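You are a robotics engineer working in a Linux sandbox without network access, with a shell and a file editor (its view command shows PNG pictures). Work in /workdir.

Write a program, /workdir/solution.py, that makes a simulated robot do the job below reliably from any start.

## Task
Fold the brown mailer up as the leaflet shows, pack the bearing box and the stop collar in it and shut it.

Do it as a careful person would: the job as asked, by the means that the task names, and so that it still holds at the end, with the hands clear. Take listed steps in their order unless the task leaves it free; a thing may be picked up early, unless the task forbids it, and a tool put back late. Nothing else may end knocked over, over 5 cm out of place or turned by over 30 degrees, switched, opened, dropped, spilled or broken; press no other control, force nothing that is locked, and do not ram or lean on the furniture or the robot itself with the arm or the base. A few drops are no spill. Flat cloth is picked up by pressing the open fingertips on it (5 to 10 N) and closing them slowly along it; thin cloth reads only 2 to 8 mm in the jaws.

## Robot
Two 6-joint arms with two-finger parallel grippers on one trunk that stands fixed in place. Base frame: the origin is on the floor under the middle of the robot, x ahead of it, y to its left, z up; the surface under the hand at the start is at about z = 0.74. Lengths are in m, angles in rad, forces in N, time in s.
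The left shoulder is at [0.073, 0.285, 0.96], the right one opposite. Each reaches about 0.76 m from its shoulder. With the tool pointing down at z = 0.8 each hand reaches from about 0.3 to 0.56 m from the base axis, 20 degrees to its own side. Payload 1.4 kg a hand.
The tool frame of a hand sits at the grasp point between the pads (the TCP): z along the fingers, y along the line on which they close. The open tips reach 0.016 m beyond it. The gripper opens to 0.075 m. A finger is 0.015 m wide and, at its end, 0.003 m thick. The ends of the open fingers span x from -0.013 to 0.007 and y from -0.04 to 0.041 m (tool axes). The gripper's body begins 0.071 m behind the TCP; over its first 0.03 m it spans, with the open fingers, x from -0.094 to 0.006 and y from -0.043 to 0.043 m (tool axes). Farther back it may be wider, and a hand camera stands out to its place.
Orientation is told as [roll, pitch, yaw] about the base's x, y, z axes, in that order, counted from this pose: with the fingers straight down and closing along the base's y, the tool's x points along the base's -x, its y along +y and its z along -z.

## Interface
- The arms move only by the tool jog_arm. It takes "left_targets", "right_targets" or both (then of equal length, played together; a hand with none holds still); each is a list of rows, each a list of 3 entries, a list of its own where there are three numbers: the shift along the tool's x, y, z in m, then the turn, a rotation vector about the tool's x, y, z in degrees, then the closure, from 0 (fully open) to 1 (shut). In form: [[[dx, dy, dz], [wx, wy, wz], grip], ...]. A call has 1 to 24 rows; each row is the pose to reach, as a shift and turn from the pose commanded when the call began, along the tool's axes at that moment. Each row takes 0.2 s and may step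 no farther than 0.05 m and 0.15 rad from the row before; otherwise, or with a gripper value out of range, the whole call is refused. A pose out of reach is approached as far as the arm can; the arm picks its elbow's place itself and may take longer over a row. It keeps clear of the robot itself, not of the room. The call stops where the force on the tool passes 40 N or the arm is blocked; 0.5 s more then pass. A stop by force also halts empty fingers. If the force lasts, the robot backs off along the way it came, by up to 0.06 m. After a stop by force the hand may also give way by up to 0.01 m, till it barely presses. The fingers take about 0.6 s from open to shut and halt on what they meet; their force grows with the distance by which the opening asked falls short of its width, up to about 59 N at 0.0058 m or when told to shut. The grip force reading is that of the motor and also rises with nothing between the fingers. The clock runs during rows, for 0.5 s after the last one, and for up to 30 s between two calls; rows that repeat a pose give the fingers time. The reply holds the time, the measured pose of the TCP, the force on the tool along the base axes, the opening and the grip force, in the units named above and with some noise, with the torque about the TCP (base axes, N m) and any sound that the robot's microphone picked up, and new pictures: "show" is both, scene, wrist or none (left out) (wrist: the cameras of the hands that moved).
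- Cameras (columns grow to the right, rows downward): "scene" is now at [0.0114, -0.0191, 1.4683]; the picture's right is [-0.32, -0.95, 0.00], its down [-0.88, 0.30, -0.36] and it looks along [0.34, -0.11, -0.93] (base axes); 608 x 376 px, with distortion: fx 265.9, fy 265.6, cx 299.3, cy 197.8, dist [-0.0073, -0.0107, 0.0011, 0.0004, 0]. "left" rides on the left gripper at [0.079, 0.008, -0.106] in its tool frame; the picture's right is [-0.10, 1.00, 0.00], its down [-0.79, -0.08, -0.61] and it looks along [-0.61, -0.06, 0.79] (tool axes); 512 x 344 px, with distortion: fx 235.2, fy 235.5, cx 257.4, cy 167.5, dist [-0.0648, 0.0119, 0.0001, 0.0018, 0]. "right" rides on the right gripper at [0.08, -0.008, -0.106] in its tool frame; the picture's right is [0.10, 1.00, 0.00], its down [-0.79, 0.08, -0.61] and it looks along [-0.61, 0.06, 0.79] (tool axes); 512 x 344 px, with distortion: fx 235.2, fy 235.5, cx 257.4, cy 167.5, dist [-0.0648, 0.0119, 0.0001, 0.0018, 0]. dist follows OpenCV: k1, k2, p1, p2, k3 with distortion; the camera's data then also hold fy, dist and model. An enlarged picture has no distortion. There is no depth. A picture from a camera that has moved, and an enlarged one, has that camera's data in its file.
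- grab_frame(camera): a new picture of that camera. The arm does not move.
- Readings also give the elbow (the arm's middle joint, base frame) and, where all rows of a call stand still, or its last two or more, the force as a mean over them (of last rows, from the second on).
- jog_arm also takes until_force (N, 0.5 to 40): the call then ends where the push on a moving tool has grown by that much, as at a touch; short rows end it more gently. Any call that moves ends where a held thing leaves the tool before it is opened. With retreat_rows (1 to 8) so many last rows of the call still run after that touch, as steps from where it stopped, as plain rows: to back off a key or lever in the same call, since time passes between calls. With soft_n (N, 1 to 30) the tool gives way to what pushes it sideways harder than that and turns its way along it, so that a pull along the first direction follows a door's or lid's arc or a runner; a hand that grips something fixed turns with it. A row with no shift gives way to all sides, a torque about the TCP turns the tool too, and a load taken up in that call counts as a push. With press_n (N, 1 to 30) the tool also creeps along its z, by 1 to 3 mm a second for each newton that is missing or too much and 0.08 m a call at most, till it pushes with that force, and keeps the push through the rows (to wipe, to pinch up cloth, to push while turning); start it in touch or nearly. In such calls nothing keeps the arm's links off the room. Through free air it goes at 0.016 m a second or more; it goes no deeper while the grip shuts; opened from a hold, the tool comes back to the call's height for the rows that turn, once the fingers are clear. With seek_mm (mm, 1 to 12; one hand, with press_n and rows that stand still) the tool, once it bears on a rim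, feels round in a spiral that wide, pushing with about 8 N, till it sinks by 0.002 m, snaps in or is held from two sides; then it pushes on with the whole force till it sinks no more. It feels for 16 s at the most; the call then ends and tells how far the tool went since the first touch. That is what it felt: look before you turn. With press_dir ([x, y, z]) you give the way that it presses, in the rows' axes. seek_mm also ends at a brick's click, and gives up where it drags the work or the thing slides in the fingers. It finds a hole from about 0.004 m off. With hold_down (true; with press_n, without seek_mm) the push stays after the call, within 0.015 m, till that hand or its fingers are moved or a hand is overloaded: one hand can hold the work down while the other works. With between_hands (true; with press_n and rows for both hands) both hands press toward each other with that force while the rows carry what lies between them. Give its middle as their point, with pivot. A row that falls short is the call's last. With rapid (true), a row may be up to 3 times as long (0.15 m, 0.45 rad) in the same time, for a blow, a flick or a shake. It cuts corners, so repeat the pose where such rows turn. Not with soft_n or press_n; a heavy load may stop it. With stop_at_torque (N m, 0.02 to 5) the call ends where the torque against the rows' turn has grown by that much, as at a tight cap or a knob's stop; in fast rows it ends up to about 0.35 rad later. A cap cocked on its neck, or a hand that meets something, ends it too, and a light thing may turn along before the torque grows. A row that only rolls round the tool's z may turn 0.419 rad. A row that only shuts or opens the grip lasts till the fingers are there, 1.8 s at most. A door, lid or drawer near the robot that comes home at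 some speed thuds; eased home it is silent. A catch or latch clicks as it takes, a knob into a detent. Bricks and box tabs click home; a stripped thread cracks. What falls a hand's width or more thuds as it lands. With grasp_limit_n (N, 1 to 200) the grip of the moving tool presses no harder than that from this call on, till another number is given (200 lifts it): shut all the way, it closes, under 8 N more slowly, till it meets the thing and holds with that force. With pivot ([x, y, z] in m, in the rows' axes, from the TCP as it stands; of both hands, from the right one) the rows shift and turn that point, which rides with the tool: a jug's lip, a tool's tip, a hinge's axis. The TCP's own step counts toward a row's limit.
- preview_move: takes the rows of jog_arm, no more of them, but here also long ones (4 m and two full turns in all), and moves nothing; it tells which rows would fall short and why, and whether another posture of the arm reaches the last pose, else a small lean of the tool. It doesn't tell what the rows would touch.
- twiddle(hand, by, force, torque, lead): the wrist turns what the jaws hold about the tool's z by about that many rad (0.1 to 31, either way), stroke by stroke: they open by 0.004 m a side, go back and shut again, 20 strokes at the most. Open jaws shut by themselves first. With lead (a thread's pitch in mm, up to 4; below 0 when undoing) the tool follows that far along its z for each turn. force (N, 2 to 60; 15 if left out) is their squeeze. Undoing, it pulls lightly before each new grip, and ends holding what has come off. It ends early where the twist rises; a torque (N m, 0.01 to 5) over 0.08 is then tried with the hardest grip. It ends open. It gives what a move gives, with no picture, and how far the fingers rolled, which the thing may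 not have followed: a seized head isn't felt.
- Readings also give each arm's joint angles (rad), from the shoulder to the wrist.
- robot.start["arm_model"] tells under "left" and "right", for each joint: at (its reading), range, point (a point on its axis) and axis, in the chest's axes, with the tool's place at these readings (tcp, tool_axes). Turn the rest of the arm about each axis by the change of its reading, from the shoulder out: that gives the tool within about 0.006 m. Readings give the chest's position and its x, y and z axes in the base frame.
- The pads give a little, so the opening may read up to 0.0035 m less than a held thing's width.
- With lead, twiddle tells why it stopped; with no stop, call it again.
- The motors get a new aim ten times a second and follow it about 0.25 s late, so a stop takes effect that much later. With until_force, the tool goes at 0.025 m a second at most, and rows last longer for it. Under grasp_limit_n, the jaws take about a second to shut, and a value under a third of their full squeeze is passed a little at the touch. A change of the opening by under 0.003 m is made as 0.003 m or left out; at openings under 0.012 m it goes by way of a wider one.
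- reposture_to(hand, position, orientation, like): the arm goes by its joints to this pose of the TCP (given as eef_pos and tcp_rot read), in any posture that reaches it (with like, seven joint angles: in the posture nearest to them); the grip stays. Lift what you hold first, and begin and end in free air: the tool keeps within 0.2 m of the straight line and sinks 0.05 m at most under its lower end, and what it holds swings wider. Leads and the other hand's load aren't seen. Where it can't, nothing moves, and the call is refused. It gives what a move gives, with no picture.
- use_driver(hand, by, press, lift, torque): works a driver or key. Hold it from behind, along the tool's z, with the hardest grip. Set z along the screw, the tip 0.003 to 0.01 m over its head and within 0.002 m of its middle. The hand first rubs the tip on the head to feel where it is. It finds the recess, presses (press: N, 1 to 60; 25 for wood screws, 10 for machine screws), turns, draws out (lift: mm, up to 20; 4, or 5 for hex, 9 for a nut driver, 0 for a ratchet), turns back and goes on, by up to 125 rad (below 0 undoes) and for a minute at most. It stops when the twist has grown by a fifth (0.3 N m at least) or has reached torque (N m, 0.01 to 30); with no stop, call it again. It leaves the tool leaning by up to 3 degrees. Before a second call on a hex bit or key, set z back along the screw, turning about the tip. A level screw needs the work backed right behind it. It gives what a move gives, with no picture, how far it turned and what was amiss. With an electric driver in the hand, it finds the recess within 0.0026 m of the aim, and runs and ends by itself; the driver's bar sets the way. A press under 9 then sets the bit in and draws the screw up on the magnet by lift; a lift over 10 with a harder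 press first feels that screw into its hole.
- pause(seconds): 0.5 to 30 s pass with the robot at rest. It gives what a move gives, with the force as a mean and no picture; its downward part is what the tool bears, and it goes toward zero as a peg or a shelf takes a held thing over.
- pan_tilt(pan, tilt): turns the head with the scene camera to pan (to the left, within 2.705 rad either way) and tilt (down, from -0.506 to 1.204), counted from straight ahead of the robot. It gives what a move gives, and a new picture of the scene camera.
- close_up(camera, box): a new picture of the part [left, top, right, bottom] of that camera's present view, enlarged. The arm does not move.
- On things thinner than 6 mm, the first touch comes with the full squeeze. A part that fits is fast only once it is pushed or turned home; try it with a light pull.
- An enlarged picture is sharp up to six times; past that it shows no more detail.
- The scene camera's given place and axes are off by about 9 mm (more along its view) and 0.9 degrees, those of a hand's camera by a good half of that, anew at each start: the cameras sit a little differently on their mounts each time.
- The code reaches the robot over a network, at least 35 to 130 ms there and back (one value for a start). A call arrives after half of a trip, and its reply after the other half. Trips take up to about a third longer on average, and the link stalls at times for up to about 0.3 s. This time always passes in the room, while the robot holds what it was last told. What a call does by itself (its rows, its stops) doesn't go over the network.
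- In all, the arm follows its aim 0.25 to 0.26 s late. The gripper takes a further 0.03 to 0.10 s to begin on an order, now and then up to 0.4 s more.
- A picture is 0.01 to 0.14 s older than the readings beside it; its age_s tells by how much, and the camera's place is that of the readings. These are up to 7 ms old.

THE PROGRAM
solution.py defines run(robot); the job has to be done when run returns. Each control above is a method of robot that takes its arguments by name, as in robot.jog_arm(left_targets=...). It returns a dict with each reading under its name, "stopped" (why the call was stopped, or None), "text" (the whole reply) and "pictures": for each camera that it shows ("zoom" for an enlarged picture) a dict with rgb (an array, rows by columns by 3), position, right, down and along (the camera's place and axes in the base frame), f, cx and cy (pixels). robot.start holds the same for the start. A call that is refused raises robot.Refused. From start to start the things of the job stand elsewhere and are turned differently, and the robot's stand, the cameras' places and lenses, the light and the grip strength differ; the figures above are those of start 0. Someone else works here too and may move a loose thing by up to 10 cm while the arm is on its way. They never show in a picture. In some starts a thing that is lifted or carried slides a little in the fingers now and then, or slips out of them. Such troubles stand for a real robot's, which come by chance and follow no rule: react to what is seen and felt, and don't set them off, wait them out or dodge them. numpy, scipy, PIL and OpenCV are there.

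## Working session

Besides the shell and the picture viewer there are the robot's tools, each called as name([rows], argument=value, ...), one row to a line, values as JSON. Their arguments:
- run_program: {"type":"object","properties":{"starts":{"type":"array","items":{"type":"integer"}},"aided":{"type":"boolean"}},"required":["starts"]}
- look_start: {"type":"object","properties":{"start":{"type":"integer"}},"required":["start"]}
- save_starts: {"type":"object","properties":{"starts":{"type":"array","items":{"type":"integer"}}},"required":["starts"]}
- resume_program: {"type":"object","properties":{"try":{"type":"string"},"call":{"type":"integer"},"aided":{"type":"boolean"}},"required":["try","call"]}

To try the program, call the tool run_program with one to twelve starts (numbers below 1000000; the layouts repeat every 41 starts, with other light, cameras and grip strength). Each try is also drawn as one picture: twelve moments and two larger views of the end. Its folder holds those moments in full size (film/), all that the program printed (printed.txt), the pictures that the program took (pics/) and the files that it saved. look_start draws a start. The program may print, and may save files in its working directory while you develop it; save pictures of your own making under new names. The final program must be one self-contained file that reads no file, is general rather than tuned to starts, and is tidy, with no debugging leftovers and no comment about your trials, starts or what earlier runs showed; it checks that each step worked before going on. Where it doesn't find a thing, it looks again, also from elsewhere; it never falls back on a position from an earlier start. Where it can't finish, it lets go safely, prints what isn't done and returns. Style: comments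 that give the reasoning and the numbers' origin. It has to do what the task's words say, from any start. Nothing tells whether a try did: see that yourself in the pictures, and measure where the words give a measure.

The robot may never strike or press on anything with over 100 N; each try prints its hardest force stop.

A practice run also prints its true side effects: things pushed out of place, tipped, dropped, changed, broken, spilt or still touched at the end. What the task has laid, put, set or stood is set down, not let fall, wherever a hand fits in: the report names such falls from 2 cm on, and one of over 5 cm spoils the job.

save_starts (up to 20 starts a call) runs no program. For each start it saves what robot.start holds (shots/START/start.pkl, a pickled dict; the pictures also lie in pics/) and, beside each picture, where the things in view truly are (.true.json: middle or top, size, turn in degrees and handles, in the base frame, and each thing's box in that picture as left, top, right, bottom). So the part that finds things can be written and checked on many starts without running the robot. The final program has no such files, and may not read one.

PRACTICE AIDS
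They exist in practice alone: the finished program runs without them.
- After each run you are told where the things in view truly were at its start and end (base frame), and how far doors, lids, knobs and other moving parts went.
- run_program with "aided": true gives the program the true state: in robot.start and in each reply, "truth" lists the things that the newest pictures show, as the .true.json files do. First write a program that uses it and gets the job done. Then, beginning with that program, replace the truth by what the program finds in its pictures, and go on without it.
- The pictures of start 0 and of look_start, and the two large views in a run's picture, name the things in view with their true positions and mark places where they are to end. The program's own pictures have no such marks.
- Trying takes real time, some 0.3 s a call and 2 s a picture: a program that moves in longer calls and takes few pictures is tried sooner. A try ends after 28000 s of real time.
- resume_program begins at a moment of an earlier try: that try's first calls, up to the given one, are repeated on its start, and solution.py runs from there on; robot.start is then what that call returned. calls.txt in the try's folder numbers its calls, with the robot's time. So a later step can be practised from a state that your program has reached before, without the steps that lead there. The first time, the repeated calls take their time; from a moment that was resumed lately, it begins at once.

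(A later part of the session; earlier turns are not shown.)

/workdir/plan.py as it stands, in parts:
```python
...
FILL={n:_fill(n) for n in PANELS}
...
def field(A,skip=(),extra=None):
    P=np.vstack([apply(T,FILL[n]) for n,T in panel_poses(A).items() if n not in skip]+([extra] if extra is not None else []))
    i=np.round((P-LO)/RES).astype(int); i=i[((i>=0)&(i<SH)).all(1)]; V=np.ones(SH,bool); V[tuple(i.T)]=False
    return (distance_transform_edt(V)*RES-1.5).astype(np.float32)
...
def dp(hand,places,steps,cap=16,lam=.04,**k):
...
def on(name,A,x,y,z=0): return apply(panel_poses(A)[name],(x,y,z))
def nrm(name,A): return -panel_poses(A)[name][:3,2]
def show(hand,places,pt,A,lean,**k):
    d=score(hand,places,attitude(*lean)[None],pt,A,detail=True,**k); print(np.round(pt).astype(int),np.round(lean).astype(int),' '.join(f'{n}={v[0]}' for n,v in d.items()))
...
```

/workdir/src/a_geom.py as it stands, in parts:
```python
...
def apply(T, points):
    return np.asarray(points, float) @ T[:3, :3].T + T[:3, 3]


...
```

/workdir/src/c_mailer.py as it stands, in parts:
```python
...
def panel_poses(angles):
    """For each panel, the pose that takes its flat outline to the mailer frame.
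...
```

```bash
cd /workdir; cat src/f_rig.py src/g_job.py
```

```text
from e_calib import *  #DEV
import pickle  #DEV


# ---------------------------------------------------------------- moving and looking

# Moves are written in a frame that lies on the bench, mostly the mailer's. AHEAD is the
# frame of a mailer that squarely faces the robot: x to the robot's right, y away from it.
AHEAD = -90.0
UPRIGHT = turn(2, -AHEAD) @ TOOL_DOWN      # fingers down, closing along x, camera toward -y


def attitude(lean_x, lean_y, roll):
    """An upright hand, rolled about the vertical and then leant over toward +x and +y."""
    return rot((-lean_y, lean_x, 0)) @ turn(2, roll) @ UPRIGHT


def attitude_of(R):
    back = -R[:, 2]
    lean = back[:2] * np.degrees(np.arccos(np.clip(back[2], -1, 1))) / (np.linalg.norm(back[:2]) + 1e-9)
    camera = rot((-lean[1], lean[0], 0)).T @ R[:, 0]
    return vec(*lean, np.degrees(np.arctan2(camera[0], -camera[1])))


class Way:
    """A waypoint in the base frame, kept as numbers that may be interpolated.

    point is where the tip of one finger's pad (finger = 1 or -1, along the tool's y) or the
    middle between both tips (0) is to be, and force is what it is to exert there."""

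    def __init__(self, numbers):
        self.numbers = numbers
        self.point, self.force = numbers[0:3], numbers[3:6]
        self.width, self.offset = numbers[9], vec(0, numbers[10], TIP)
        R = turn(2, AHEAD) @ attitude(*numbers[6:9])
        self.pose = pose(R, self.point - R @ self.offset)

    @staticmethod
    def at(place, point, lean, width=0, finger=0, force=(0, 0, 0)):
        """From a point, lean (x, y, roll) and force given in the frame at place."""
        frame, extra = on_table(place), wrap(place[2] - AHEAD)
        lean = turn(2, extra) @ vec(*lean) + extra * UP
        return Way(np.r_[apply(frame, point), frame[:3, :3] @ force, lean, width, finger * width / 2])

    def toward(self, other, share):
        return Way(self.numbers + share * (other.numbers - self.numbers))

    def but(self, point=None, force=None, width=None):
        numbers = self.numbers.copy()
        for part, value in ((slice(0, 3), point), (slice(3, 6), force)):
            if value is not None:
                numbers[part] = value
        if width is not None:
            numbers[9:] = width, numbers[10] * width / max(self.width, 1e-6)
        return Way(numbers)


class Rig:
    """The robot, with moves through true waypoints and pictures with true poses."""

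    def __init__(self, robot):
        self.robot, self.reply = robot, robot.start
        self.arms = {hand: Arm(hand) for hand in SIDE}
        self.calibration = Calibration(self.arms)
        self.commanded, self.way, self.gripping = {}, {}, set()
        self.calls, self.truth = 0, {}  #DEV
        for hand in SIDE:
            self.take_pose(hand)

    def call(self, name, **arguments):
        self.calls += 1  #DEV
        reply = getattr(self.robot, name)(**arguments)
        if 'left_joint angles' in reply:
            self.reply = reply
        self.note(name, reply)  #DEV
        return reply

    def joints(self, hand):
        return self.arms[hand].joints(self.reply)

    def width(self, hand):
        return 1000 * self.reply[hand + '_grip_width']

    def load(self, hand):
        """Force on the tool along the base axes."""
        return np.array(self.reply.get(hand + '_mean force', self.reply[hand + '_contact_force']), float)

    def tool(self, hand):
        return self.arms[hand].true_pose(self.joints(hand), load=self.load(hand))

    def point(self, hand):
        """Where the point of the present waypoint has truly got to."""
        return apply(self.tool(hand), self.way[hand].offset)

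    def take_pose(self, hand):
        """Goes on from where the arm stands, as the robot does after a stop."""
        T, width = self.arms[hand].true_pose(self.joints(hand)), self.width(hand)
        old = self.way.get(hand)
        offset = old.offset if old else TIP * UP
        self.commanded[hand] = self.arms[hand].chain(self.joints(hand))[0]
        self.way[hand] = Way(np.r_[apply(T, offset), 0, 0, 0, attitude_of(turn(2, -AHEAD) @ T[:3, :3]),
                                   old.width if old else width, offset[1]])

    def aim(self, hand, way):
        return self.arms[hand].aim(way.pose, way.point, way.force)

    def go(self, paths, step=45, settle=0, **options):
        """Plays {hand: waypoints} together, step mm in each row of 0.2 s; tells whether it got through."""
        paths = {hand: path if isinstance(path, list) else [path] for hand, path in paths.items()}
        rows, now = [], {hand: self.way[hand] for hand in paths}
        for i in range(max(map(len, paths.values()))):
            goal = {hand: path[min(i, len(path) - 1)] for hand, path in paths.items()}
            count = 1
            for hand in paths:
                before = self.aim(hand, now[hand]) if rows else self.commanded[hand]
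                change = as_nudge(inverse(before) @ self.aim(hand, goal[hand]))
                # 8 degrees keep a row within the 0.15 rad that it may turn
                count = max(count, np.linalg.norm(change[:3]) / step, np.linalg.norm(change[3:]) / 8)
            count = int(np.ceil(count - 0.01))
            rows += [{hand: now[hand].toward(goal[hand], (k + 1) / count) for hand in paths} for k in range(count)]
            now = goal
        return self.play(rows + rows[-1:] * settle, **options)

    def play(self, rows, **options):
        """Sends rows of waypoints, split where one would step too far, 24 to a call."""
        hands, steps = list(rows[0]), []
        before = {hand: self.commanded[hand] for hand in hands}
        for row in rows:
            change = {hand: as_nudge(inverse(before[hand]) @ self.aim(hand, row[hand])) for hand in hands}
            count = int(max(max(np.linalg.norm(c[:3]) / 49, np.linalg.norm(c[3:]) / 8.5) for c in change.values())) + 1
            steps += [(row, {hand: before[hand] @ nudge(change[hand] * (k + 1) / count) for hand in hands})
                      for k in range(count)]
            before = steps[-1][1]
        self.check(rows)  #DEV
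        for first in range(0, len(steps), 24):
            chunk, targets = steps[first:first + 24], {}
            for hand in hands:
                shifts = [as_nudge(inverse(self.commanded[hand]) @ poses[hand]) for _, poses in chunk]
                targets[hand + '_targets'] = [
                    [(shift[:3] / 1000).tolist(), shift[3:].tolist(),
                     1.0 if hand in self.gripping else float(np.clip(1 - row[hand].width / OPENING, 0, 1))]
                    for shift, (row, _) in zip(shifts, chunk)]
                self.way[hand], self.commanded[hand] = chunk[-1][0][hand], chunk[-1][1][hand]
            if self.call('jog_arm', **targets, **options)['stopped']:
                for hand in SIDE:
                    self.take_pose(hand)
                return False
        return True

    def reachable(self, hand, way):
        """Whether the arm has joint range to spare there and the hand stays off the shelf."""
        arm = self.arms[hand]
        corners = apply(way.pose, np.vstack(hand_solids(way.width)))
        outside = np.maximum(np.maximum(SHELF.min(0) - corners, corners - SHELF.max(0)), 0)
        return arm.margin(way.pose) > 3 and np.linalg.norm(outside, axis=1).min() > 20

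    def picture(self, data, hand=None):
        """A picture with its true pose and the robot's own parts marked."""
        picture = Picture(data)
        picture.arm = self.arms.get(hand)
        if hand:
            picture.joints = self.joints(hand)
            picture.mount = inverse(picture.arm.chain(picture.joints)[0]) @ picture.told
        picture.pose = self.calibration.camera(picture)
        solids = [SHELF]
        for name, arm in self.arms.items():
            solids += arm.solids(self.joints(name), self.width(name))
        picture.hide(solids, 6 if hand else int(picture.focal[0] / 130))
        self.pictures = getattr(self, 'pictures', [])[-3:] + [picture]  #DEV
        return picture

    def hand_picture(self, hand):
        return self.picture(self.call('grab_frame', camera=hand)['pictures'][hand], hand)

    def scene_picture(self):
        """The head looks straight ahead and as far down as it can, and is never moved again."""
        self.overview = self.picture(self.call('pan_tilt', pan=0.0, tilt=1.2)['pictures']['scene'])
        return self.overview

    def close_up(self, points):
        """An enlarged part of the scene camera's view that holds these points."""
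        pixels = self.overview.project(points)
        middle, half = (pixels.max(0) + pixels.min(0)) / 2, (pixels.max(0) - pixels.min(0)) / 2 + 6
        size = vec(*self.overview.size[::-1]) - 1
        half = np.minimum(max(half / size) * size, size / 2)
        middle = np.clip(middle, half, size - half)
        box = [int(round(v)) for v in (*(middle - half), *(middle + half))]
        return self.picture(self.call('close_up', camera='scene', box=box)['pictures']['zoom'])
    #DEV<
    def note(self, name, reply):
        for t in reply.get('truth') or []: self.truth[t['name'].replace('brown mailer ','')]=t
        self.fresh=[t['name'].replace('brown mailer ','') for t in reply.get('truth') or []]
        if reply.get('stopped'): log('STOP',self.calls,reply['stopped'])
        for line in reply['text'].splitlines():
            if line and not line.startswith(('t:','left_','right_','chest','head','truth','{','[')) and not any(k in line for k in('picture','joints allow','taken','cx and cy')) and len(line)<400: log('  >',self.calls,line)
    def check(self, rows):
        for hand in rows[0]:
            m=min(self.arms[hand].margin(r[hand].pose) for r in rows)
            if m<2: log('REACH',self.calls+1,hand,round(m,1),*[self.arms[hand].solve(r[hand].pose)[0].round() for r in rows if self.arms[hand].margin(r[hand].pose)==m][:1])
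            if m<-4: raise Failed('reach')
        import sys; sys.path.insert(0,'/workdir'); from plan import handpts,cKDTree
        worst={}
        for r in rows:
            W={**self.way,**r}; P={h:apply(W[h].pose,handpts(int(round(W[h].width/5)*5))) for h in SIDE}
            d={'hands':cKDTree(P['left'][::2]).query(P['right'][::2],distance_upper_bound=40)[0].min()-8}
            for h in r:
                far=np.linalg.norm(P[h]-apply(W[h].pose,TIP*UP),axis=1)>55
                d['table '+h]=P[h][far,2].min()-TABLE+5; d['shelf '+h]=np.linalg.norm(np.maximum(np.maximum(SHELF.min(0)-P[h],P[h]-SHELF.max(0)),0),axis=1).min()
            for k,v in d.items(): worst[k]=min(worst.get(k,99),v)
        bad={k:round(v) for k,v in worst.items() if v<14}
        if bad: log('NEAR',self.calls+1,bad)
    #DEV>
from f_rig import *  #DEV


# ---------------------------------------------------------------- the job

class Job:
    def __init__(self, robot):
        self.rig = Rig(robot)
        self.place, self.angles = None, {}

    def rest(self, *hands, out=300):
        self.rig.go({hand: Way.at((0, 0, AHEAD), (-out * SIDE[hand], 340, 210), (0, 0, 0), OPENING) for hand in hands or SIDE})

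    def find_mailer(self):
        rig = self.rig
        self.rest(out=420)
        picture = rig.scene_picture()
        place, share = match_blank(picture, vec(400, -50), 300, np.arange(-180, 180, 4))
        log('blank', place, share)
        self.place = place

    def calibrate(self, leans):
        rig, calibration = self.rig, self.rig.calibration
        calibration.places.append(self.place)
        calibration.add(rig.close_up(np.vstack(footprint(self.place, {}))))
        spots = apply(on_table(self.place), [(0, y, 0) for y in range(0, 161, 20)])
        for hand in SIDE:
            s = -SIDE[hand]
            for (lean_x, lean_y, roll), height in leans:
                lean = (s * lean_x, lean_y, s * roll)
                sight = attitude(*lean) @ (-73, 0, 122)
                ways = [Way.at((*spot[:2], AHEAD), height * sight / sight[2], lean, OPENING) for spot in spots]
                ways = [way for way in ways if rig.reachable(hand, way)]
                if ways:
                    rig.go({hand: min(ways, key=lambda way: abs(way.point[0] - 400))}, settle=2)
                    calibration.add(rig.hand_picture(hand))
            self.rest(hand)
        self.place = calibration.places[-1]
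        rig.overview.pose = calibration.camera(rig.overview)
        log('calibrated', calibration.cost, self.place, *('\n' + str(a.errors.round(1)) for a in rig.arms.values()))

    def locate(self, names=(), spread=15, angle_spread=20):
        rig = self.rig
        picture = rig.close_up(np.vstack(footprint(self.place, self.angles)))
        camera = inverse(picture.pose)

        def model(x):
            frame = camera @ on_table(x[:3])
            return [{n: frame @ T for n, T in panel_poses({**self.angles, **dict(zip(names, x[3:]))}).items()}]
        fit = EdgeFit([picture], model, np.r_[self.place, [self.angles.get(n, 0) for n in names]],
                      [spread, spread, spread / 3] + [angle_spread] * len(names), (20, 14, 9, 5, 3, 2))
        log('locate', fit.x.round(1), 'moved', (fit.x[:3] - self.place).round(1), fit.count(), round(fit.share(), 2), self.true())
        self.place = fit.x[:3]
        self.angles.update(zip(names, fit.x[3:]))

    def way(self, hand, point, lean, width=0, finger=0, force=(0, 0, 0)):
        """A waypoint in the mailer frame, written for the right hand and mirrored for the left."""
        s = -SIDE[hand]
        flip = vec(s, 1, 1)
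        return Way.at(self.place, flip * point, vec(s, 1, s) * lean, width, s * finger, flip * force)

    def tip(self, hand):
        """Where the hand's point is, in the coordinates of way()."""
        return apply(inverse(on_table(self.place)), self.rig.point(hand)) * (-SIDE[hand], 1, 1)

    def hold(self, hand, spot, lean=(25, 0, 90), width=OPENING, force=20, height=70):
        rig, spot = self.rig, vec(*spot, CARD)
        rig.go({hand: [self.way(hand, spot + z * UP, lean, width) for z in (height, 12)]})
        rig.go({hand: [self.way(hand, spot, lean, width, 0, (0, 0, -f)) for f in (2, force)]}, step=12, settle=1)
        self.st('hold', hand)

    def let_go(self, hand, shift=(0, 0, 60)):
        rig = self.rig
        here = rig.way[hand].but(rig.point(hand), (0, 0, 0))
        shift = turn(2, self.place[2]) @ (vec(-SIDE[hand], 1, 1) * shift)
        rig.go({hand: [here, here.but(here.point + shift)]}, step=25)

    def peel(self, hand, edge, heading, to, squeeze=15, press=26):
        rig, edge, out = self.rig, vec(*edge, 0), vec(cos(heading), sin(heading), 0)
        inner = -1 if heading < -45 else 1
        roll = heading + 90 * (1 - inner)

        def way(point, tilt, width, force=0):
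            return self.way(hand, point, (*(-tilt * out[:2]), roll), width, inner, -force * UP)
        anchor = edge + (5 - OPENING) * out + CARD * UP
        rig.go({hand: [way(anchor + 70 * UP, -3, OPENING), way(anchor + 10 * UP, -3, OPENING)]})
        rig.go({hand: [way(anchor, -4, OPENING, 2), way(anchor, -5, OPENING, press)]}, step=10, settle=1)
        self.st('down', hand); self.peek(hand, 'down', -1)  #DEV
        rig.gripping.add(hand)
        rig.go({hand: way(anchor, -5, OPENING - 5, press)}, settle=4, grasp_limit_n=squeeze)
        self.st('closed', hand); self.peek(hand, 'closed', -1)  #DEV
        width = rig.width(hand)
        for tilt in (0, 5, 10, 15, 20, to):
            rig.go({hand: way(anchor, tilt, width, press)}, settle=1)
            self.st(f'tilt {tilt} {attitude_of(turn(2, -self.place[2]) @ rig.tool(hand)[:3, :3]).round()} g{rig.reply[hand + "_gripper_force"]}', hand); self.peek(hand, f't{tilt}', -1)  #DEV
        rig.gripping.discard(hand)
        rig.go({hand: way(anchor, to, OPENING, 5)}, settle=1, grasp_limit_n=200)

    def slide(self, goal, corner=(146, 63), squeeze=2.5):
        rig, place = self.rig, self.place
        change = vec(*(goal[:2] - place[:2]), wrap(goal[2] - place[2]))
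        spoke = vec(*corner, 0)

        def tip(hand, share, back, z, force=0, down=0):
            at, s = place + share * change, -SIDE[hand]
            away = unit(np.sign(spoke)) * s
            return Way.at(at, s * spoke + back * away + z * UP, (0, -5, 0), 0, 0, -force * unit(s * spoke) - down * UP)
        rig.go({h: [tip(h, 0, 14, 60), tip(h, 0, 14, 10)] for h in SIDE})
        rig.go({h: [tip(h, 0, 14, -1, 0, 2), tip(h, 0, 0, -1, squeeze + 1, 2)] for h in SIDE}, step=7, settle=1)
        self.st('in')
        rig.go({h: [tip(h, k, 0, -1, squeeze, 2) for k in np.linspace(0, 1, 6)[1:]] for h in SIDE}, step=15, settle=2)
        self.place = np.array(goal, float)
        self.st('slid')
        rig.go({h: [tip(h, 1, 12, 2), tip(h, 1, 18, 60)] for h in SIDE}, step=20)

    def snap(self, tag, half=170, centre=(0, 0, 40)):  #DEV
        p = self.rig.close_up(apply(on_table(self.place), block((-half, half), (-half * .6, half * .6), (0,)) + centre))  #DEV
        cv2.imwrite(f'{self.rig.calls:03d}_{tag}.png', p.rgb[..., ::-1].astype(np.uint8))  #DEV
    #DEV<
    def peek(self,hand,tag,k=1,half=22):
        rig=self.rig; c=Picture(rig.robot.start['pictures'][hand]) if False else None
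        T=rig.way[hand].offset*(1,k,1); a=rig.arms[hand]; s=-SIDE[hand]
        R=np.column_stack([(0.1*s,1,0),(-.79,.08*s,-.61),(-.61,.06*s,.79)]); q=R.T@(T+(3,0,0)-vec(79.5,-8*s,-106)); u=vec(257,167)+235*q[:2]/q[2]
        r=rig.call('close_up',camera=hand,box=[int(u[0]-half*1.5),int(u[1]-half),int(u[0]+half*1.5),int(u[1]+half)])
        cv2.imwrite(f'{rig.calls:03d}_{tag}.png',r['pictures']['zoom']['rgb'][...,::-1])
    def true(self):
        T=self.rig.truth; ab=lambda n:''.join(w[0] for w in n.split()).upper() if ' ' in n else n
        if 'brown mailer' not in T: return ''
        m=T['brown mailer']
        return '| '+' '.join(f"{ab(n)}={T[n]['now']:.0f}" for n in sorted(self.rig.fresh) if 'now' in T[n] and abs(T[n]['now'])>0.6)+f" M{[round(1000*c) for c in m['centre']]} {m['yaw']}"+(f" tilt {m['tilt']}" if m['tilt'] else '')
    def st(self,tag,*hands):
        rig=self.rig; F=inverse(on_table(self.place))
        log(rig.calls,f"{rig.reply['t']:.0f}s",tag,*(f"{h[0]} {apply(F,rig.point(h)).round(1)} e{(F[:3,:3]@(rig.point(h)-rig.way[h].point)).round(0)} F{(F[:3,:3]@rig.load(h)).round(1)} w{rig.width(h):.1f}" for h in hands or SIDE),self.true())
    def save(self,tag=''):
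        r=self.rig.robot; self.rig.robot=None; rep=self.rig.reply; self.rig.reply={k:v for k,v in rep.items() if k!='pictures'}
        pickle.dump(self,open(f'state_{self.rig.calls}.pkl','wb')); self.rig.robot=r; log('SAVED',self.rig.calls,tag)
    @staticmethod
    def restore(robot,run,n):
        j=pickle.load(open(f'/workdir/runs/{run}/state_{n}.pkl','rb')); j.rig.robot=robot; j.rig.gripping=getattr(j.rig,'gripping',set()); return j
    #DEV>
```

```bash
cd /workdir; cat src/d_vision.py src/e_calib.py src/dev.py; cat rr vv
```

```text
from c_mailer import *  #DEV


# ---------------------------------------------------------------- pictures

class Picture:
    """A picture with its lens, the pose that the robot tells for it, and what the robot hides."""

    def __init__(self, data):
        self.rgb = data['rgb'].astype(np.float32)
        self.size = self.rgb.shape[:2]
        self.focal = vec(data['f'], data.get('fy') or data['f'])
        self.centre = vec(data['cx'], data['cy'])
        self.lens = np.array(data['dist'] if data.get('dist') is not None else np.zeros(5), float)
        axes = Rotation.from_matrix(np.column_stack([data['right'], data['down'], data['along']]))
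        self.told = pose(axes.as_matrix(), 1000 * np.asarray(data['position']))
        self.pose = self.told
        self.hidden = np.zeros(self.size, np.uint8)
        # Red less blue tells card from bench, robot and leaflet, and mixes linearly at an edge.
        self.brown = cv2.GaussianBlur(self.rgb[..., 0] - self.rgb[..., 2], (0, 0), 0.6)

    def pixels(self, points):
        """Projects points given in the camera's axes; those far out of view stay just outside."""
        xy = points[:, :2] / np.maximum(points[:, 2:], 5)
        xy /= np.maximum(np.linalg.norm(xy, axis=1, keepdims=True) / 1.8, 1)
        (x, y), (k1, k2, p1, p2, k3) = xy.T, self.lens
        r = x * x + y * y
        skew = np.column_stack([2 * p1 * x * y + p2 * (r + 2 * x * x), p1 * (r + 2 * y * y) + 2 * p2 * x * y])
        return self.centre + self.focal * (xy * (1 + k1 * r + k2 * r * r + k3 * r ** 3)[:, None] + skew)

    def project(self, points):
        return self.pixels(apply(inverse(self.pose), points))

    def lookup(self, image, pixels, outside):
        i = np.round(pixels).astype(int)
        inside = (i >= 3).all(1) & (i[:, 0] < self.size[1] - 3) & (i[:, 1] < self.size[0] - 3)
        return np.where(inside, image[np.clip(i[:, 1], 0, self.size[0] - 1),
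                                      np.clip(i[:, 0], 0, self.size[1] - 1)], outside)

    def hide(self, solids, margin):
        """Marks where these parts of the robot stand in the picture."""
        self.hidden[:] = 0
        for solid in solids:
            points = apply(inverse(self.pose), solid)
            if points[:, 2].min() > 15:
                cv2.fillConvexPoly(self.hidden, cv2.convexHull(self.pixels(points).astype(np.int32)), 1)
        self.hidden = cv2.dilate(self.hidden, np.ones((2 * margin + 1, 2 * margin + 1), np.uint8))

    def from_above(self, grid, height):
        """Colours at the grid's cells on a level plane, and which of them are in sight."""
        pixels = self.project(np.column_stack([grid.points, np.full(len(grid.points), TABLE + height)]))
        seen = self.lookup(self.hidden, pixels, 1).reshape(grid.shape) == 0
        pixels = pixels.astype(np.float32).reshape(*grid.shape, 2)
        return cv2.remap(cv2.GaussianBlur(self.rgb, (0, 0), 0.6), pixels, None, cv2.INTER_LINEAR), seen


class Grid:
    """Cells on the bench; the first index runs along the base's x, the second along its y."""

    def __init__(self, low, high, step):
        self.low, self.step = np.asarray(low, float), step
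        x, y = np.meshgrid(*(np.arange(a, b, step) for a, b in zip(low, high)), indexing='ij')
        self.shape, self.points = x.shape, np.column_stack([x.ravel(), y.ravel()])

    def point(self, index):
        return self.low + self.step * np.asarray(index)

    def index(self, point):
        return (np.asarray(point)[..., :2] - self.low) / self.step

    def fill(self, outlines):
        mask = np.zeros(self.shape, np.uint8)
        for outline in outlines:
            cv2.fillPoly(mask, [np.round(8 * self.index(outline)[:, ::-1]).astype(np.int32)], 1, shift=3)
        return mask


def warmth(rgb):
    """About 0.2 for card, 0.4 for brass, 0 for grey things and -0.4 for the bearing box's blue."""
    return (rgb[..., 0] - rgb[..., 2]) / (rgb.sum(-1) + 15)


def footprint(place, angles):
    """Outlines of all panels as seen from straight above."""
    return [apply(on_table(place) @ T, RINGS[name]) for name, T in panel_poses(angles).items()]


def match_blank(picture, centre, reach, yaws):
    """Best place of the flat blank within reach of centre, and the share of it that is seen brown."""
    step, radius = 4, 310
    grid = Grid(centre - reach - radius, centre + reach + radius + 1, step)
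    rgb, seen = picture.from_above(grid, CARD)
    votes = np.where(warmth(rgb) > 0.08, 1, -0.5).astype(np.float32) * seen
    stencil, best = Grid((-radius, -radius), (radius + 1, radius + 1), step), (-1, None)
    for yaw in yaws:
        mask = stencil.fill(footprint((0, 0, yaw), {}))
        weights = 2 * mask.astype(np.float32) - cv2.dilate(mask, np.ones((9, 9), np.uint8))
        scores = cv2.matchTemplate(votes, weights, cv2.TM_CCORR) / mask.sum()
        if scores.max() > best[0]:
            best = scores.max(), vec(*grid.point(np.unravel_index(scores.argmax(), scores.shape)) + radius, yaw)
    return best[1], best[0]


def card_silhouette(picture, poses):
    """Points of the card that should stand against the background: (panel, points, picture normals)."""
    cover = np.zeros(picture.size, np.uint8)
    for name, T in poses.items():
        for z in (-CARD / 2, 0, CARD / 2):
            ring = picture.pixels(apply(T, RINGS[name] + z * UP))
            cv2.fillPoly(cover, [np.round(8 * ring).astype(np.int32)], 1, shift=3)
    found = []
    for name, T in poses.items():
        points, outward = EDGES[name]
        normals = picture_normals(picture, T, points, outward, UP)
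        across = picture.pixels(apply(T, points + UP)) - picture.pixels(apply(T, points))
        points = points + CARD / 2 * np.sign(np.sum(across * normals, 1))[:, None] * UP    # the face that sticks out
        pixels = picture.pixels(apply(T, points))
        free = (apply(T, points)[:, 2] > 30) & (picture.lookup(picture.hidden, pixels, 1) == 0)
        for ahead in (2.5, 4):
            free &= picture.lookup(cover, pixels + ahead * normals, 1) == 0
        found.append((name, points[free], normals[free]))
    return found


def picture_normals(picture, T, points, outward, face):
    """Unit normals in the picture of edges that lie in a face."""
    here = picture.pixels(apply(T, points))
    along = picture.pixels(apply(T, points + np.cross(outward, face))) - here
    normals = along[:, ::-1] * (1, -1) / (np.linalg.norm(along, axis=1, keepdims=True) + 1e-9)
    return normals * np.sign(np.sum((picture.pixels(apply(T, points + outward)) - here) * normals, 1))[:, None]


# Outer edge and end of an open finger, as (y, z) in the plane x = 6 that faces the hand camera.
FINGER_EDGE = [(37.5, 15), (39.9, 15), (42, 6), (44.8, -14), (57, -40)]


def finger_silhouette(picture, poses):
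    """Like card_silhouette for the open fingers; the card is behind them, so the normals point in."""
    points, outward = [], []
    for a, b in zip(FINGER_EDGE, FINGER_EDGE[1:]):
        a, b = vec(6, *a), vec(6, *b)
        for share in np.linspace(0.25, 0.75, 3):
            points += [a + share * (b - a), (a + share * (b - a)) * (1, -1, 1)]
            outward += [np.cross((1, 0, 0), unit(b - a)), np.cross((1, 0, 0), unit(b - a)) * (1, -1, 1)]
    points = np.array(points)
    return [('hand', points, -picture_normals(picture, poses['hand'], points, np.array(outward), (1, 0, 0)))]


def seek_edges(picture, pixels, normals, reach):
    """How far along each normal the brown falls off most steeply; nan where it does not."""
    steps = np.arange(-reach - 1.5, reach + 1.6, 0.5)
    line = pixels[:, None] + steps[None, :, None] * normals[:, None]
    along = (normals[:, ::-1] * (-1, 1))[:, None]
    profile = sum(cv2.remap(picture.brown, (line + k * along).astype(np.float32), None, cv2.INTER_LINEAR,
                            borderMode=cv2.BORDER_REPLICATE) for k in (-1, 0, 1)) / 3
    fall, steps = profile[:, :-4] - profile[:, 4:], steps[2:-2]
    best = np.clip(np.argmax(fall * (1 - 0.3 * (steps / reach) ** 2), 1), 1, len(steps) - 2)
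    a, b, c = (fall[np.arange(len(fall)), best + k] for k in (-1, 0, 1))
    offset = steps[best] + 0.25 * np.clip((a - c) / np.minimum(a - 2 * b + c, -1e-6), -2, 2)
    return np.where((b > 6) & (abs(offset) < reach), offset, np.nan)    # 6 is well over the grain


class EdgeFit:
    """Moves a model until its silhouette lies on the brown edges of the pictures.

    model(x) gives, for each picture, the poses of its parts in that camera's axes. The search
    narrows from round to round, and edges far from the model count less and less."""

    def __init__(self, pictures, model, start, spread, reaches, silhouette=card_silhouette):
        start, spread = np.array(start, float), np.array(spread, float)
        self.x, self.weight = start.copy(), np.zeros((len(start), len(start)))
        self.hits, self.samples = {}, {}
        for reach in reaches:
            edges, self.samples = [], {}
            for k, (picture, poses) in enumerate(zip(pictures, model(self.x))):
                for name, points, normals in silhouette(picture, poses):
                    self.samples[name] = self.samples.get(name, 0) + len(points)
                    if len(points):
                        pixels = picture.pixels(apply(poses[name], points))
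                        offset = seek_edges(picture, pixels, normals, reach)
                        ok = np.isfinite(offset)
                        edges.append((k, name, points[ok], (pixels + offset[:, None] * normals)[ok], normals[ok]))
            if not sum(len(edge[2]) for edge in edges):
                return

            def misses(x):
                poses = model(x)
                return [np.sum((pictures[k].pixels(apply(poses[k][name], points)) - pixels) * normals, 1)
                        for k, name, points, pixels, normals in edges]

            miss, step, scale = np.concatenate(misses(self.x)), np.zeros(len(start)), max(reach / 4, 0.5)
            slopes = np.column_stack([(np.concatenate(misses(self.x + 0.01 * d)) - miss) / 0.01
                                      for d in np.diag(spread)])
            for _ in range(6):
                trust = 0.5 / scale ** 2 / (1 + ((miss + slopes @ step) / scale) ** 2) ** 2
                weight = slopes.T @ (slopes * trust[:, None])
                step = -np.linalg.solve(weight + np.eye(len(start)),
                                        slopes.T @ (trust * miss) + (self.x - start) / spread)
            self.x, self.weight = self.x + step * spread, weight / np.outer(spread, spread)
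        for edge, miss in zip(edges, misses(self.x)):
            self.hits[edge[1]] = self.hits.get(edge[1], 0) + int(np.sum(abs(miss) < 1.5))

    def count(self, names=None):
        return sum(self.hits.get(name, 0) for name in names or self.hits)

    def share(self, names=None):
        """Share of the expected edge points that were found where the model has them."""
        return self.count(names) / max(sum(self.samples.get(name, 0) for name in names or self.samples), 1)

    def whitener(self, floor):
        """Matrix that turns an error in x into units of its uncertainty, which is at least floor."""
        loose = np.linalg.inv(self.weight + 1e-4 * np.eye(len(self.x)))
        return np.linalg.cholesky(np.linalg.inv(loose + np.diag(np.square(floor)))).T
from d_vision import *  #DEV


# ---------------------------------------------------------------- calibration

SCENE_SPREAD = vec(7, 7, 8, 0.7, 0.7, 0.7)      # the scene camera's stated 9 mm and 0.9 degrees
SIGHT_FLOOR = vec(0.5, 0.5, 0.5, 0.1, 0.1, 0.1)  # play in the joints, which no model removes


class Calibration:
    """Finds the errors of both arms and all cameras from views of the flat blank.

    The blank is a target of known shape, so each view gives the camera's pose over it. The
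    fingers in the same view give the camera's pose on the hand. All views together, with the
    errors' usual spread, fix one frame in which arms and cameras agree to a millimetre or two."""

    def __init__(self, arms):
        self.arms, self.scene = arms, np.zeros(6)
        self.places, self.sights, self.mounts = [], [], []

    def camera(self, picture, scene=None, errors=None):
        """True pose of the camera that took the picture."""
        if picture.arm is None:
            return picture.told @ nudge(self.scene if scene is None else scene)
        errors = picture.arm.errors if errors is None else errors[picture.arm.name]
        return picture.arm.true_pose(picture.joints, errors) @ picture.mount @ nudge(errors[12:])

    def add(self, picture):
        """Takes in a view of the blank at the newest place; tells whether it was of use."""
        place = self.places[-1]
        seen_at, _ = match_blank(picture, place[:2], 48, place[2] + np.arange(-6, 7, 2))
        flat, best = panel_poses({}), None
        for guess in (seen_at, place):
            camera = inverse(on_table(guess)) @ picture.pose
            for reaches in ((14, 9, 5), (5, 3, 2, 2)):
                fit = EdgeFit([picture], lambda x: [{n: inverse(camera @ nudge(x)) @ T for n, T in flat.items()}],
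                              np.zeros(6), (15, 15, 15, 3, 3, 3), reaches)
                camera = camera @ nudge(fit.x)
            if best is None or fit.count() > best[0].count():
                best = fit, camera
            if fit.share() > 0.85:
                break
        fit, camera = best
        log('sight', picture.arm and picture.arm.name, fit.count(), round(fit.share(), 2))  #DEV
        if fit.count() < 50 or fit.share() < 0.65:
            return False
        self.sights.append((picture, len(self.places) - 1, camera, fit.whitener(SIGHT_FLOOR)))
        if picture.arm is not None:
            fit = EdgeFit([picture], lambda x: [{'hand': inverse(picture.mount @ nudge(x))}],
                          picture.arm.errors[12:], ARM_SPREAD[12:], (14, 8, 4, 2), finger_silhouette)
            log('  fingers', fit.count(), fit.x.round(1))  #DEV
            if fit.count() >= 18:
                self.mounts.append((picture.arm.name, fit.x, fit.whitener((1, 1, 1, 0.1, 0.1, 0.1))))
        self.adjust()
        return True

    def adjust(self):
        usual = np.concatenate([np.zeros(6), ARM_USUAL, ARM_USUAL] + self.places)
        spread = np.concatenate([SCENE_SPREAD, ARM_SPREAD, ARM_SPREAD] + [vec(100, 100, 20)] * len(self.places))

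        def split(z):
            x = usual + z * spread
            return x[:6], {'left': x[6:24], 'right': x[24:42]}, list(x[42:].reshape(-1, 3))

        def misfit(z):
            scene, errors, places = split(z)
            return np.concatenate(
                [white @ as_nudge(inverse(on_table(places[k]) @ camera) @ self.camera(picture, scene, errors))
                 for picture, k, camera, white in self.sights]
                + [white @ (errors[name][12:] - mount) for name, mount, white in self.mounts] + [z])

        now = np.concatenate([self.scene, self.arms['left'].errors, self.arms['right'].errors] + self.places)
        result = least_squares(misfit, (now - usual) / spread, loss='soft_l1', f_scale=2, max_nfev=6)
        self.scene, errors, self.places = split(result.x)
        self.cost = result.cost  #DEV
        for name, arm in self.arms.items():
            arm.errors = errors[name]
import numpy as np
np.set_printoptions(precision=2,suppress=True,linewidth=200,legacy='1.25')
_f=None; ECHO=False
def log(*a):
    global _f
    if ECHO: print(*a); return
    if _f is None: _f=open('log.txt','a')
    print(*a,file=_f,flush=True)
#!/bin/bash
# rr [nlines] [nruns]: log of the newest run(s)
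for d in $(ls -dt /workdir/runs/*/ | head -${2:-1} | sort); do echo $d; tr -s ' ' < $d/log.txt | sed 's/\[ /[/g; s/ \]/]/g; s/\. / /g; s/\.\]/]/g' | grep -v -E "${X:-^NOTHING}" | tail -${1:-60}; done; date +%d.%H:%M
#!/bin/bash
d=$(ls -dt /workdir/runs/*/ | head -1); G=0.6 /workdir/mont.py ${1:-3} ${2:-0.7} $d/[0-9]*${3}.png
```

```bash
cd /workdir; cat plan.py p1.py; ls start0 start0/pics; ls runs | tail -8
```

```text
import sys; sys.path.insert(0,'/workdir/src')
from f_rig import *
from scipy.ndimage import distance_transform_edt
from scipy.spatial import ConvexHull,cKDTree
def surf(S,d):
    H=ConvexHull(S); out=[]
    for t in H.simplices:
        a,b,c=S[t]; n=int(max(np.linalg.norm(b-a),np.linalg.norm(c-a),np.linalg.norm(c-b))/d*1.5)+1
        out+=[a+(b-a)*i/n+(c-a)*j/n for i in range(n+1) for j in range(n+1-i)]
    out=np.array(out); _,i=np.unique(np.round(out/d),axis=0,return_index=True); return out[i]
_H={}
def handpts(w):
    if w not in _H:
        S=hand_solids(w); _H[w]=np.vstack([surf(s,d) for s,d in zip(S,[4,4,6,8]*2+[9,14,10,10])]).astype(np.float32)
    return _H[w]
def _fill(n):
    P=np.array(PANELS[n][3],np.float32); g=Grid(P.min(0),P.max(0)+1,2); m=g.fill([P]).ravel()>0
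    return np.column_stack([g.points[m],np.zeros(m.sum())])
FILL={n:_fill(n) for n in PANELS}
LO=vec(-260,-200,-6); RES=3.; SH=(174,170,85)
def field(A,skip=(),extra=None):
    P=np.vstack([apply(T,FILL[n]) for n,T in panel_poses(A).items() if n not in skip]+([extra] if extra is not None else []))
    i=np.round((P-LO)/RES).astype(int); i=i[((i>=0)&(i<SH)).all(1)]; V=np.ones(SH,bool); V[tuple(i.T)]=False
    return (distance_transform_edt(V)*RES-1.5).astype(np.float32)
def vmargin(hand,Rs,ps):
    sh=vec(60,300*SIDE[hand],960); w=ps-Rs@LINKS[5]-sh; sw=np.arctan2(w[:,1],w[:,0]); c,s=np.cos(sw)[:,None],np.sin(sw)[:,None]
    M0=c*Rs[:,0]+s*Rs[:,1]; M1=-s*Rs[:,0]+c*Rs[:,1]; M2=Rs[:,2]; pit=np.arctan2(M0[:,2],M2[:,2])%(2*np.pi)
    u=np.hypot(w[:,0],w[:,1])-20-74*np.sin(pit); v=w[:,2]-74*np.cos(pit); a,b=264,np.hypot(60,245); st=(u*u+v*v-a*a-b*b)/(2*a*b); e=np.arccos(np.clip(st,-1,1))
    q2=np.arctan2(u,v)-np.arctan2(b*np.sin(e),a+b*np.cos(e)); q3=e+np.arctan2(60,245)
    q=np.degrees(np.column_stack([sw,q2,q3,pit-q2-q3,np.arcsin(np.clip(-M1[:,2],-1,1)),np.arctan2(M1[:,0],M1[:,1])])); q[:,3]=wrap(q[:,3])
    m=np.minimum(np.minimum(q-JOINT_LOW,JOINT_HIGH-q).min(1),np.degrees(e)-15-100*np.maximum(abs(st)-1,0))
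    wp=sh+np.column_stack([(u+20)*c[:,0],(u+20)*s[:,0],v])
    return m,wp,q
L=np.array([(x,y,r) for x in range(-90,91,10) for y in range(-90,91,10) if np.hypot(x,y)<=90 for r in range(-120,166,15)],float)
def mats(L): return np.array([attitude(*l) for l in L])
RL=mats(L)
def score(hand,places,Rs,pt,A,w=0,finger=0,skip=(),other=None,ok=None,leaflet=None,detail=False,F=None,t0=10):
    pt=vec(*pt); off=vec(0,finger*w/2,TIP); H=handpts(w)-off; t=np.linalg.norm(H,axis=1); H=H[t>t0]; wt=np.clip(t[t>t0]/50,0,1)
    S=np.full(len(Rs),-50.); mm=np.full(len(Rs),99.); WP=[]
    for pl in places:
        T=on_table(pl); m,wp,q=vmargin(hand,T[:3,:3]@Rs,apply(T,pt-Rs@off)); mm=np.minimum(mm,m); WP.append(wp)
    sel=(mm>-3)|detail
    if ok: sel&=ok(Rs)
    if not sel.any(): return S
    X=np.einsum('nij,kj->nki',Rs[sel].astype(np.float32),H.astype(np.float32))+pt.astype(np.float32)
    if F is None: F=field(A,skip)
    i=np.round((X-LO)/RES).astype(np.int16); ins=((i>=0)&(i<SH)).all(2); i=np.clip(i,0,np.array(SH)-1)
    parts={'card':(np.where(ins,F[i[...,0],i[...,1],i[...,2]],99)/wt).min(1),'table':(X[...,2]/wt).min(1),'ik':mm[sel]*2}
    sh=np.full(sel.sum(),99.); Xs=X[:,::4]
    for pl,wp in zip(places,WP):
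        Xw=apply(on_table(pl),Xs); d=lambda Y:np.linalg.norm(np.maximum(np.maximum(SHELF.min(0)-Y,Y-SHELF.max(0)),0),axis=-1)
        sh=np.minimum(sh,np.minimum(d(Xw).min(1)-12,d(wp[sel])-55)); parts['table']=np.minimum(parts['table'],wp[sel][:,2]-TABLE-50)
    parts['shelf']=sh
    if other is not None: parts['other']=cKDTree(other).query(Xs.reshape(-1,3),distance_upper_bound=70)[0].reshape(Xs.shape[:2]).min(1).clip(0,70)-15
    if leaflet: parts['leaflet']=(leaflet+.2*X[...,2]-X[...,1]).min(1)
    if detail: return {k:np.round(v).astype(int).tolist() for k,v in parts.items()}|{'q':q.round().astype(int).tolist()}
    S[sel]=np.min(list(parts.values()),0); return S
def held(pt,lean,w=0,finger=0): 
    R=attitude(*lean); return (handpts(w)-vec(0,finger*w/2,TIP))@R.T+vec(*pt)
def dp(hand,places,steps,cap=16,lam=.04,**k):
    Ss=[score(hand,places,RL,**{**k,**s}) for s in steps]; C=lambda S:np.maximum(cap-S,0)**2/10
    idx=[np.argsort(-S)[:900] for S in Ss]; idx=[i[S[i]>-50] if (S[i]>-50).any() else i for i,S in zip(idx,Ss)]; cost=C(Ss[0][idx[0]])+.002*np.abs(L[idx[0]]).sum(1); back=[]
    for a,b,S in zip(idx,idx[1:],Ss[1:]):
        D=np.linalg.norm(L[b][:,None]-L[a][None],axis=2); M=cost[None]+lam*D+lam*D**2/15; back.append(M.argmin(1)); cost=M.min(1)+C(S[b])
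    j=cost.argmin(); path=[j]
    for B in back[::-1]: j=B[j]; path.append(j)
    for s,S,i,j in zip(steps,Ss,idx,path[::-1]):
        d=score(hand,places,RL[i[j]][None],**{**k,**s,'ok':None},detail=True)
        print(np.round(s['pt']).astype(int),L[i[j]].astype(int),'score %.0f best %.0f'%(S[i[j]],S.max()),' '.join(f'{n}={v[0]}' for n,v in d.items()))
def on(name,A,x,y,z=0): return apply(panel_poses(A)[name],(x,y,z))
def nrm(name,A): return -panel_poses(A)[name][:3,2]
def show(hand,places,pt,A,lean,**k):
    d=score(hand,places,attitude(*lean)[None],pt,A,detail=True,**k); print(np.round(pt).astype(int),np.round(lean).astype(int),' '.join(f'{n}={v[0]}' for n,v in d.items()))
def dp2(hand,places,steps,cap=14,lam=.04,**k):
    """steps carry their own candidates: Rs, labels"""
    Ss=[];C=lambda S:np.maximum(cap-S,0)**2/10
    for s in steps:
        a={**k,**s}; a.pop('labels'); ex=a.pop('extra',0); Rs=a.pop('Rs'); S=score(hand,places,Rs,**a); Ss.append((S,C(S)+ex))
    cost=Ss[0][1]; back=[]
    for a,b,(S,c) in zip(steps,steps[1:],Ss[1:]):
        tr=b['Rs'].reshape(-1,9)@a['Rs'].reshape(-1,9).T; D=np.degrees(np.arccos(np.clip((tr-1)/2,-1,1)))
        M=cost[None]+lam*D+lam*D**2/15; back.append(M.argmin(1)); cost=M.min(1)+c
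    j=cost.argmin(); path=[j]
    for B in back[::-1]: j=B[j]; path.append(j)
    for s,(S,c),j in zip(steps,Ss,path[::-1]):
        a={**k,**s,'ok':None}; lab=a.pop('labels')[j]; R=a.pop('Rs')[j]; a.pop('extra',0)
        d=score(hand,places,R[None],**a,detail=True)
        print(lab,np.round(s['pt']).astype(int),attitude_of(R).round().astype(int),'S %.0f/%.0f'%(S[j],S.max()),' '.join(f'{n}={v[0]}' for n,v in d.items()).replace(', ',','))
def fork(psi,flip=1):
    # tool axes in a right-hand flap's flat frame; back vector from +x turned toward +y by psi; flip=1: camera toward -y
    z=-vec(cos(psi),sin(psi),0); x=flip*vec(sin(psi),-cos(psi),0); return np.column_stack([x,np.cross(z,x),z])
from plan import *
import plan
pl=[(400,0,-90)]
print('wing'); st=[]
for th in (3,15,35,60,90,115,136):
    A={'back':th}; n=nrm('back',A); lim=np.interp(th,[0,35,60,90],[-.6,-.35,-.2,0.0])
    st.append(dict(pt=on('lid',A,105,178,-3),A=A,skip=('right wing',) if th<80 else (),t0=15,ok=lambda R,n=n,lim=lim:-R[:,:,2]@n>lim))
dp('right',[(370,0,-90)],st)
for ear,y in (('right front ear',-78),('right back ear',78)):
    print(ear); st=[]
    for ph in (0,45,90,120,145,165):
        A={'back':73,'front':75,ear:ph}
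        if 'back' in ear: A['right front ear']=85
        st.append(dict(pt=on(ear,A,130,y,-5),A=A,t0=14))
    dp('right',pl,st)
start0:
pics

start0/pics:
000_left.json
000_left.png
000_right.json
000_right.png
000_scene.json
000_scene.png
018_start17
019_start17
020_start17
021_start17
022_start17
023_start17
024_start17
025_start17
```

View /workdir/start0/pics/000_scene.png

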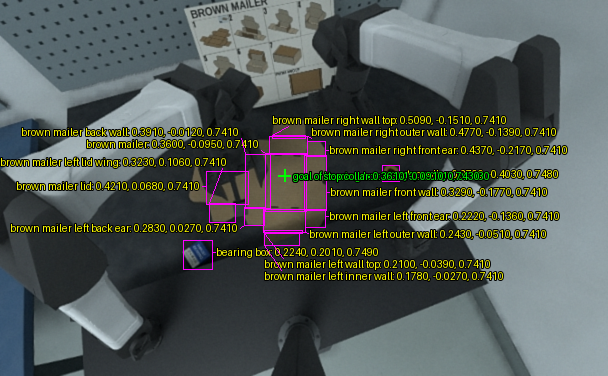

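```bash
cd /workdir; cat > p1.py <<'E'
from plan import *
import plan,sys
for pl,(px,py) in (((408,0,-90),(105,170)),((408,-60,-90),(105,170)),((400,-30,-105),(105,170))):
  print('wing',pl); st=[]
  for th in (3,15,35,60,90,115,136):
    A={'back':th,'front':75,'right wing':11}; n=nrm('back',A); lim=np.interp(th,[0,35,60,90],[-.75,-.35,-.2,0.0])
    st.append(dict(pt=on('right wing',A,px,py,-3),A=A,skip=('right wing',) if th<80 else (),t0=15,ok=lambda R,n=n,lim=lim:-R[:,:,2]@n>lim))
  dp('right',[pl],st)
E
time python3 p1.py
```

```text
wing (408, 0, -90)
[105 170   9] [ 50 -10 -15] score 21 best 25 card=50 table=21 ik=41 shelf=99 q=[5, 76, 49, 36, -48, 28]
[105 166  32] [ 60 -10 -15] score 25 best 30 card=52 table=25 ik=49 shelf=99 q=[3, 75, 53, 31, -58, 30]
[105 149  68] [ 70 -10 -30] score 24 best 40 card=52 table=24 ik=39 shelf=99 q=[1, 69, 67, 18, -69, 49]
[105 112 101] [ 70   0 -45] score 36 best 40 card=57 table=39 ik=36 shelf=99 q=[2, 67, 65, 44, -70, 49]
[105  55 115] [ 60  20 -75] score 8 best 8 card=8 table=64 ik=14 shelf=99 q=[3, 67, 60, 81, -59, 61]
[105   7 104] [ 40  20 -60] score 16 best 20 card=16 table=93 ik=39 shelf=99 q=[7, 52, 77, 69, -42, 60]
[105 -26  79] [ 30  20 -60] score 16 best 35 card=16 table=85 ik=54 shelf=99 q=[11, 46, 89, 61, -33, 66]
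wing (408, -60, -90)
[105 170   9] [ 50 -10   0] score 22 best 25 card=44 table=22 ik=32 shelf=99 q=[-1, 77, 45, 46, -50, 5]
[105 166  32] [ 60 -10   0] score 30 best 30 card=50 table=30 ik=33 shelf=99 q=[-3, 77, 45, 46, -60, 4]
[105 149  68] [ 70 -10   0] score 35 best 35 card=54 table=50 ik=35 shelf=99 q=[-4, 72, 55, 43, -70, 3]
[105 112 101] [70  0  0] score 27 best 38 card=54 table=84 ik=27 shelf=99 q=[-4, 74, 43, 74, -70, -12]
[105  55 115] [50 10  0] score 3 best 3 card=3 table=118 ik=24 shelf=99 q=[0, 59, 58, 76, -50, -6]
[105   7 104] [40 10  0] score 14 best 20 card=14 table=118 ik=50 shelf=99 q=[3, 46, 81, 63, -40, -1]
[105 -26  79] [40 10  0] score 23 best 35 card=23 table=94 ik=70 shelf=99 q=[3, 41, 95, 53, -40, 0]
wing (400, -30, -105)
[105 170   9] [50 10 15] score 22 best 25 card=45 table=22 ik=44 shelf=99 q=[-2, 74, 51, 53, -51, -1]
[105 166  32] [50 10 15] score 40 best 40 card=40 table=45 ik=50 shelf=99 q=[-2, 70, 54, 54, -51, -1]
[105 149  68] [60 10 15] score 41 best 47 card=41 table=65 ik=54 shelf=99 q=[-4, 62, 67, 47, -61, -2]
[105 112 101] [60 20 15] score 41 best 54 card=44 table=92 ik=41 shelf=99 q=[-3, 63, 62, 67, -63, -10]
[105  55 115] [50 30 15] score 15 best 15 card=15 table=100 ik=21 shelf=99 q=[1, 58, 67, 77, -55, -10]
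[105   7 104] [50 30 15] score 21 best 27 card=21 table=89 ik=49 shelf=99 q=[3, 49, 88, 63, -56, -7]
[105 -26  79] [50 30 15] score 26 best 37 card=26 table=64 ik=63 shelf=96 q=[5, 46, 100, 51, -57, -5]
real	0m11.860s
user	0m10.579s
sys	0m1.293s
```

```bash
cd /workdir; cat > p1.py <<'E'
from plan import *
pl=[(408,0,-90)]
ex=np.vstack([apply(T,FILL[n]) for th in (60,80,100,115,125,138) for n,T in panel_poses({'back':th,'front':75}).items() if n in('back','lid','tuck','left wing','left back ear')])
F=field({'front':75},skip=('base','left outer','left top','left inner'),extra=ex)
for pt in ((-80,-22,3),(-85,-30,3),(-100,-22,3)):
 for w in (40,):
  for lean in (35,45,55):
    for roll in (-90,90):
      show('left',pl,pt,{},(-lean,0,roll),w=w,F=F)
E
time python3 p1.py
```

```text
[-80 -22   3] [-35   0 -90] card=-2 table=-1 ik=113 shelf=99 q=[-25, 35, 117, 12, 31, 60]
[-80 -22   3] [-35   0  90] card=-2 table=-1 ik=23 shelf=99 q=[-14, 42, 122, 7, 34, -107]
[-80 -22   3] [-45   0 -90] card=-2 table=-3 ik=93 shelf=99 q=[-21, 35, 122, 4, 41, 62]
[-80 -22   3] [-45   0  90] card=-2 table=-8 ik=27 shelf=99 q=[-10, 46, 122, 1, 44, -105]
[-80 -22   3] [-55   0 -90] card=-2 table=-15 ik=72 shelf=99 q=[-16, 38, 125, -5, 52, 63]
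[-80 -22   3] [-55   0  90] card=-2 table=-29 ik=29 shelf=99 q=[-8, 52, 122, -5, 54, -104]
[-85 -30   3] [-35   0 -90] card=-2 table=-1 ik=110 shelf=99 q=[-25, 33, 120, 10, 31, 61]
[-85 -30   3] [-35   0  90] card=-2 table=-1 ik=24 shelf=99 q=[-13, 41, 124, 6, 34, -106]
[-85 -30   3] [-45   0 -90] card=-2 table=-3 ik=93 shelf=99 q=[-20, 34, 124, 3, 42, 62]
[-85 -30   3] [-45   0  90] card=-3 table=-8 ik=29 shelf=99 q=[-10, 46, 124, 0, 44, -104]
[-85 -30   3] [-55   0 -90] card=-2 table=-15 ik=72 shelf=99 q=[-16, 37, 127, -5, 52, 64]
[-85 -30   3] [-55   0  90] card=-2 table=-29 ik=31 shelf=99 q=[-7, 52, 123, -5, 54, -102]
[-100  -22    3] [-35   0 -90] card=-2 table=-1 ik=108 shelf=99 q=[-22, 34, 119, 13, 32, 64]
[-100  -22    3] [-35   0  90] card=-2 table=-1 ik=31 shelf=99 q=[-10, 41, 122, 9, 34, -103]
[-100  -22    3] [-45   0 -90] card=-2 table=-3 ik=91 shelf=99 q=[-17, 35, 123, 6, 42, 66]
[-100  -22    3] [-45   0  90] card=-2 table=-8 ik=36 shelf=99 q=[-7, 46, 122, 5, 45, -100]
[-100  -22    3] [-55   0 -90] card=-2 table=-15 ik=70 shelf=99 q=[-13, 38, 125, 0, 53, 68]
[-100  -22    3] [-55   0  90] card=2 table=-29 ik=41 shelf=99 q=[-4, 52, 121, 1, 55, -98]
real	0m0.856s
user	0m0.882s
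sys	0m0.164s
```

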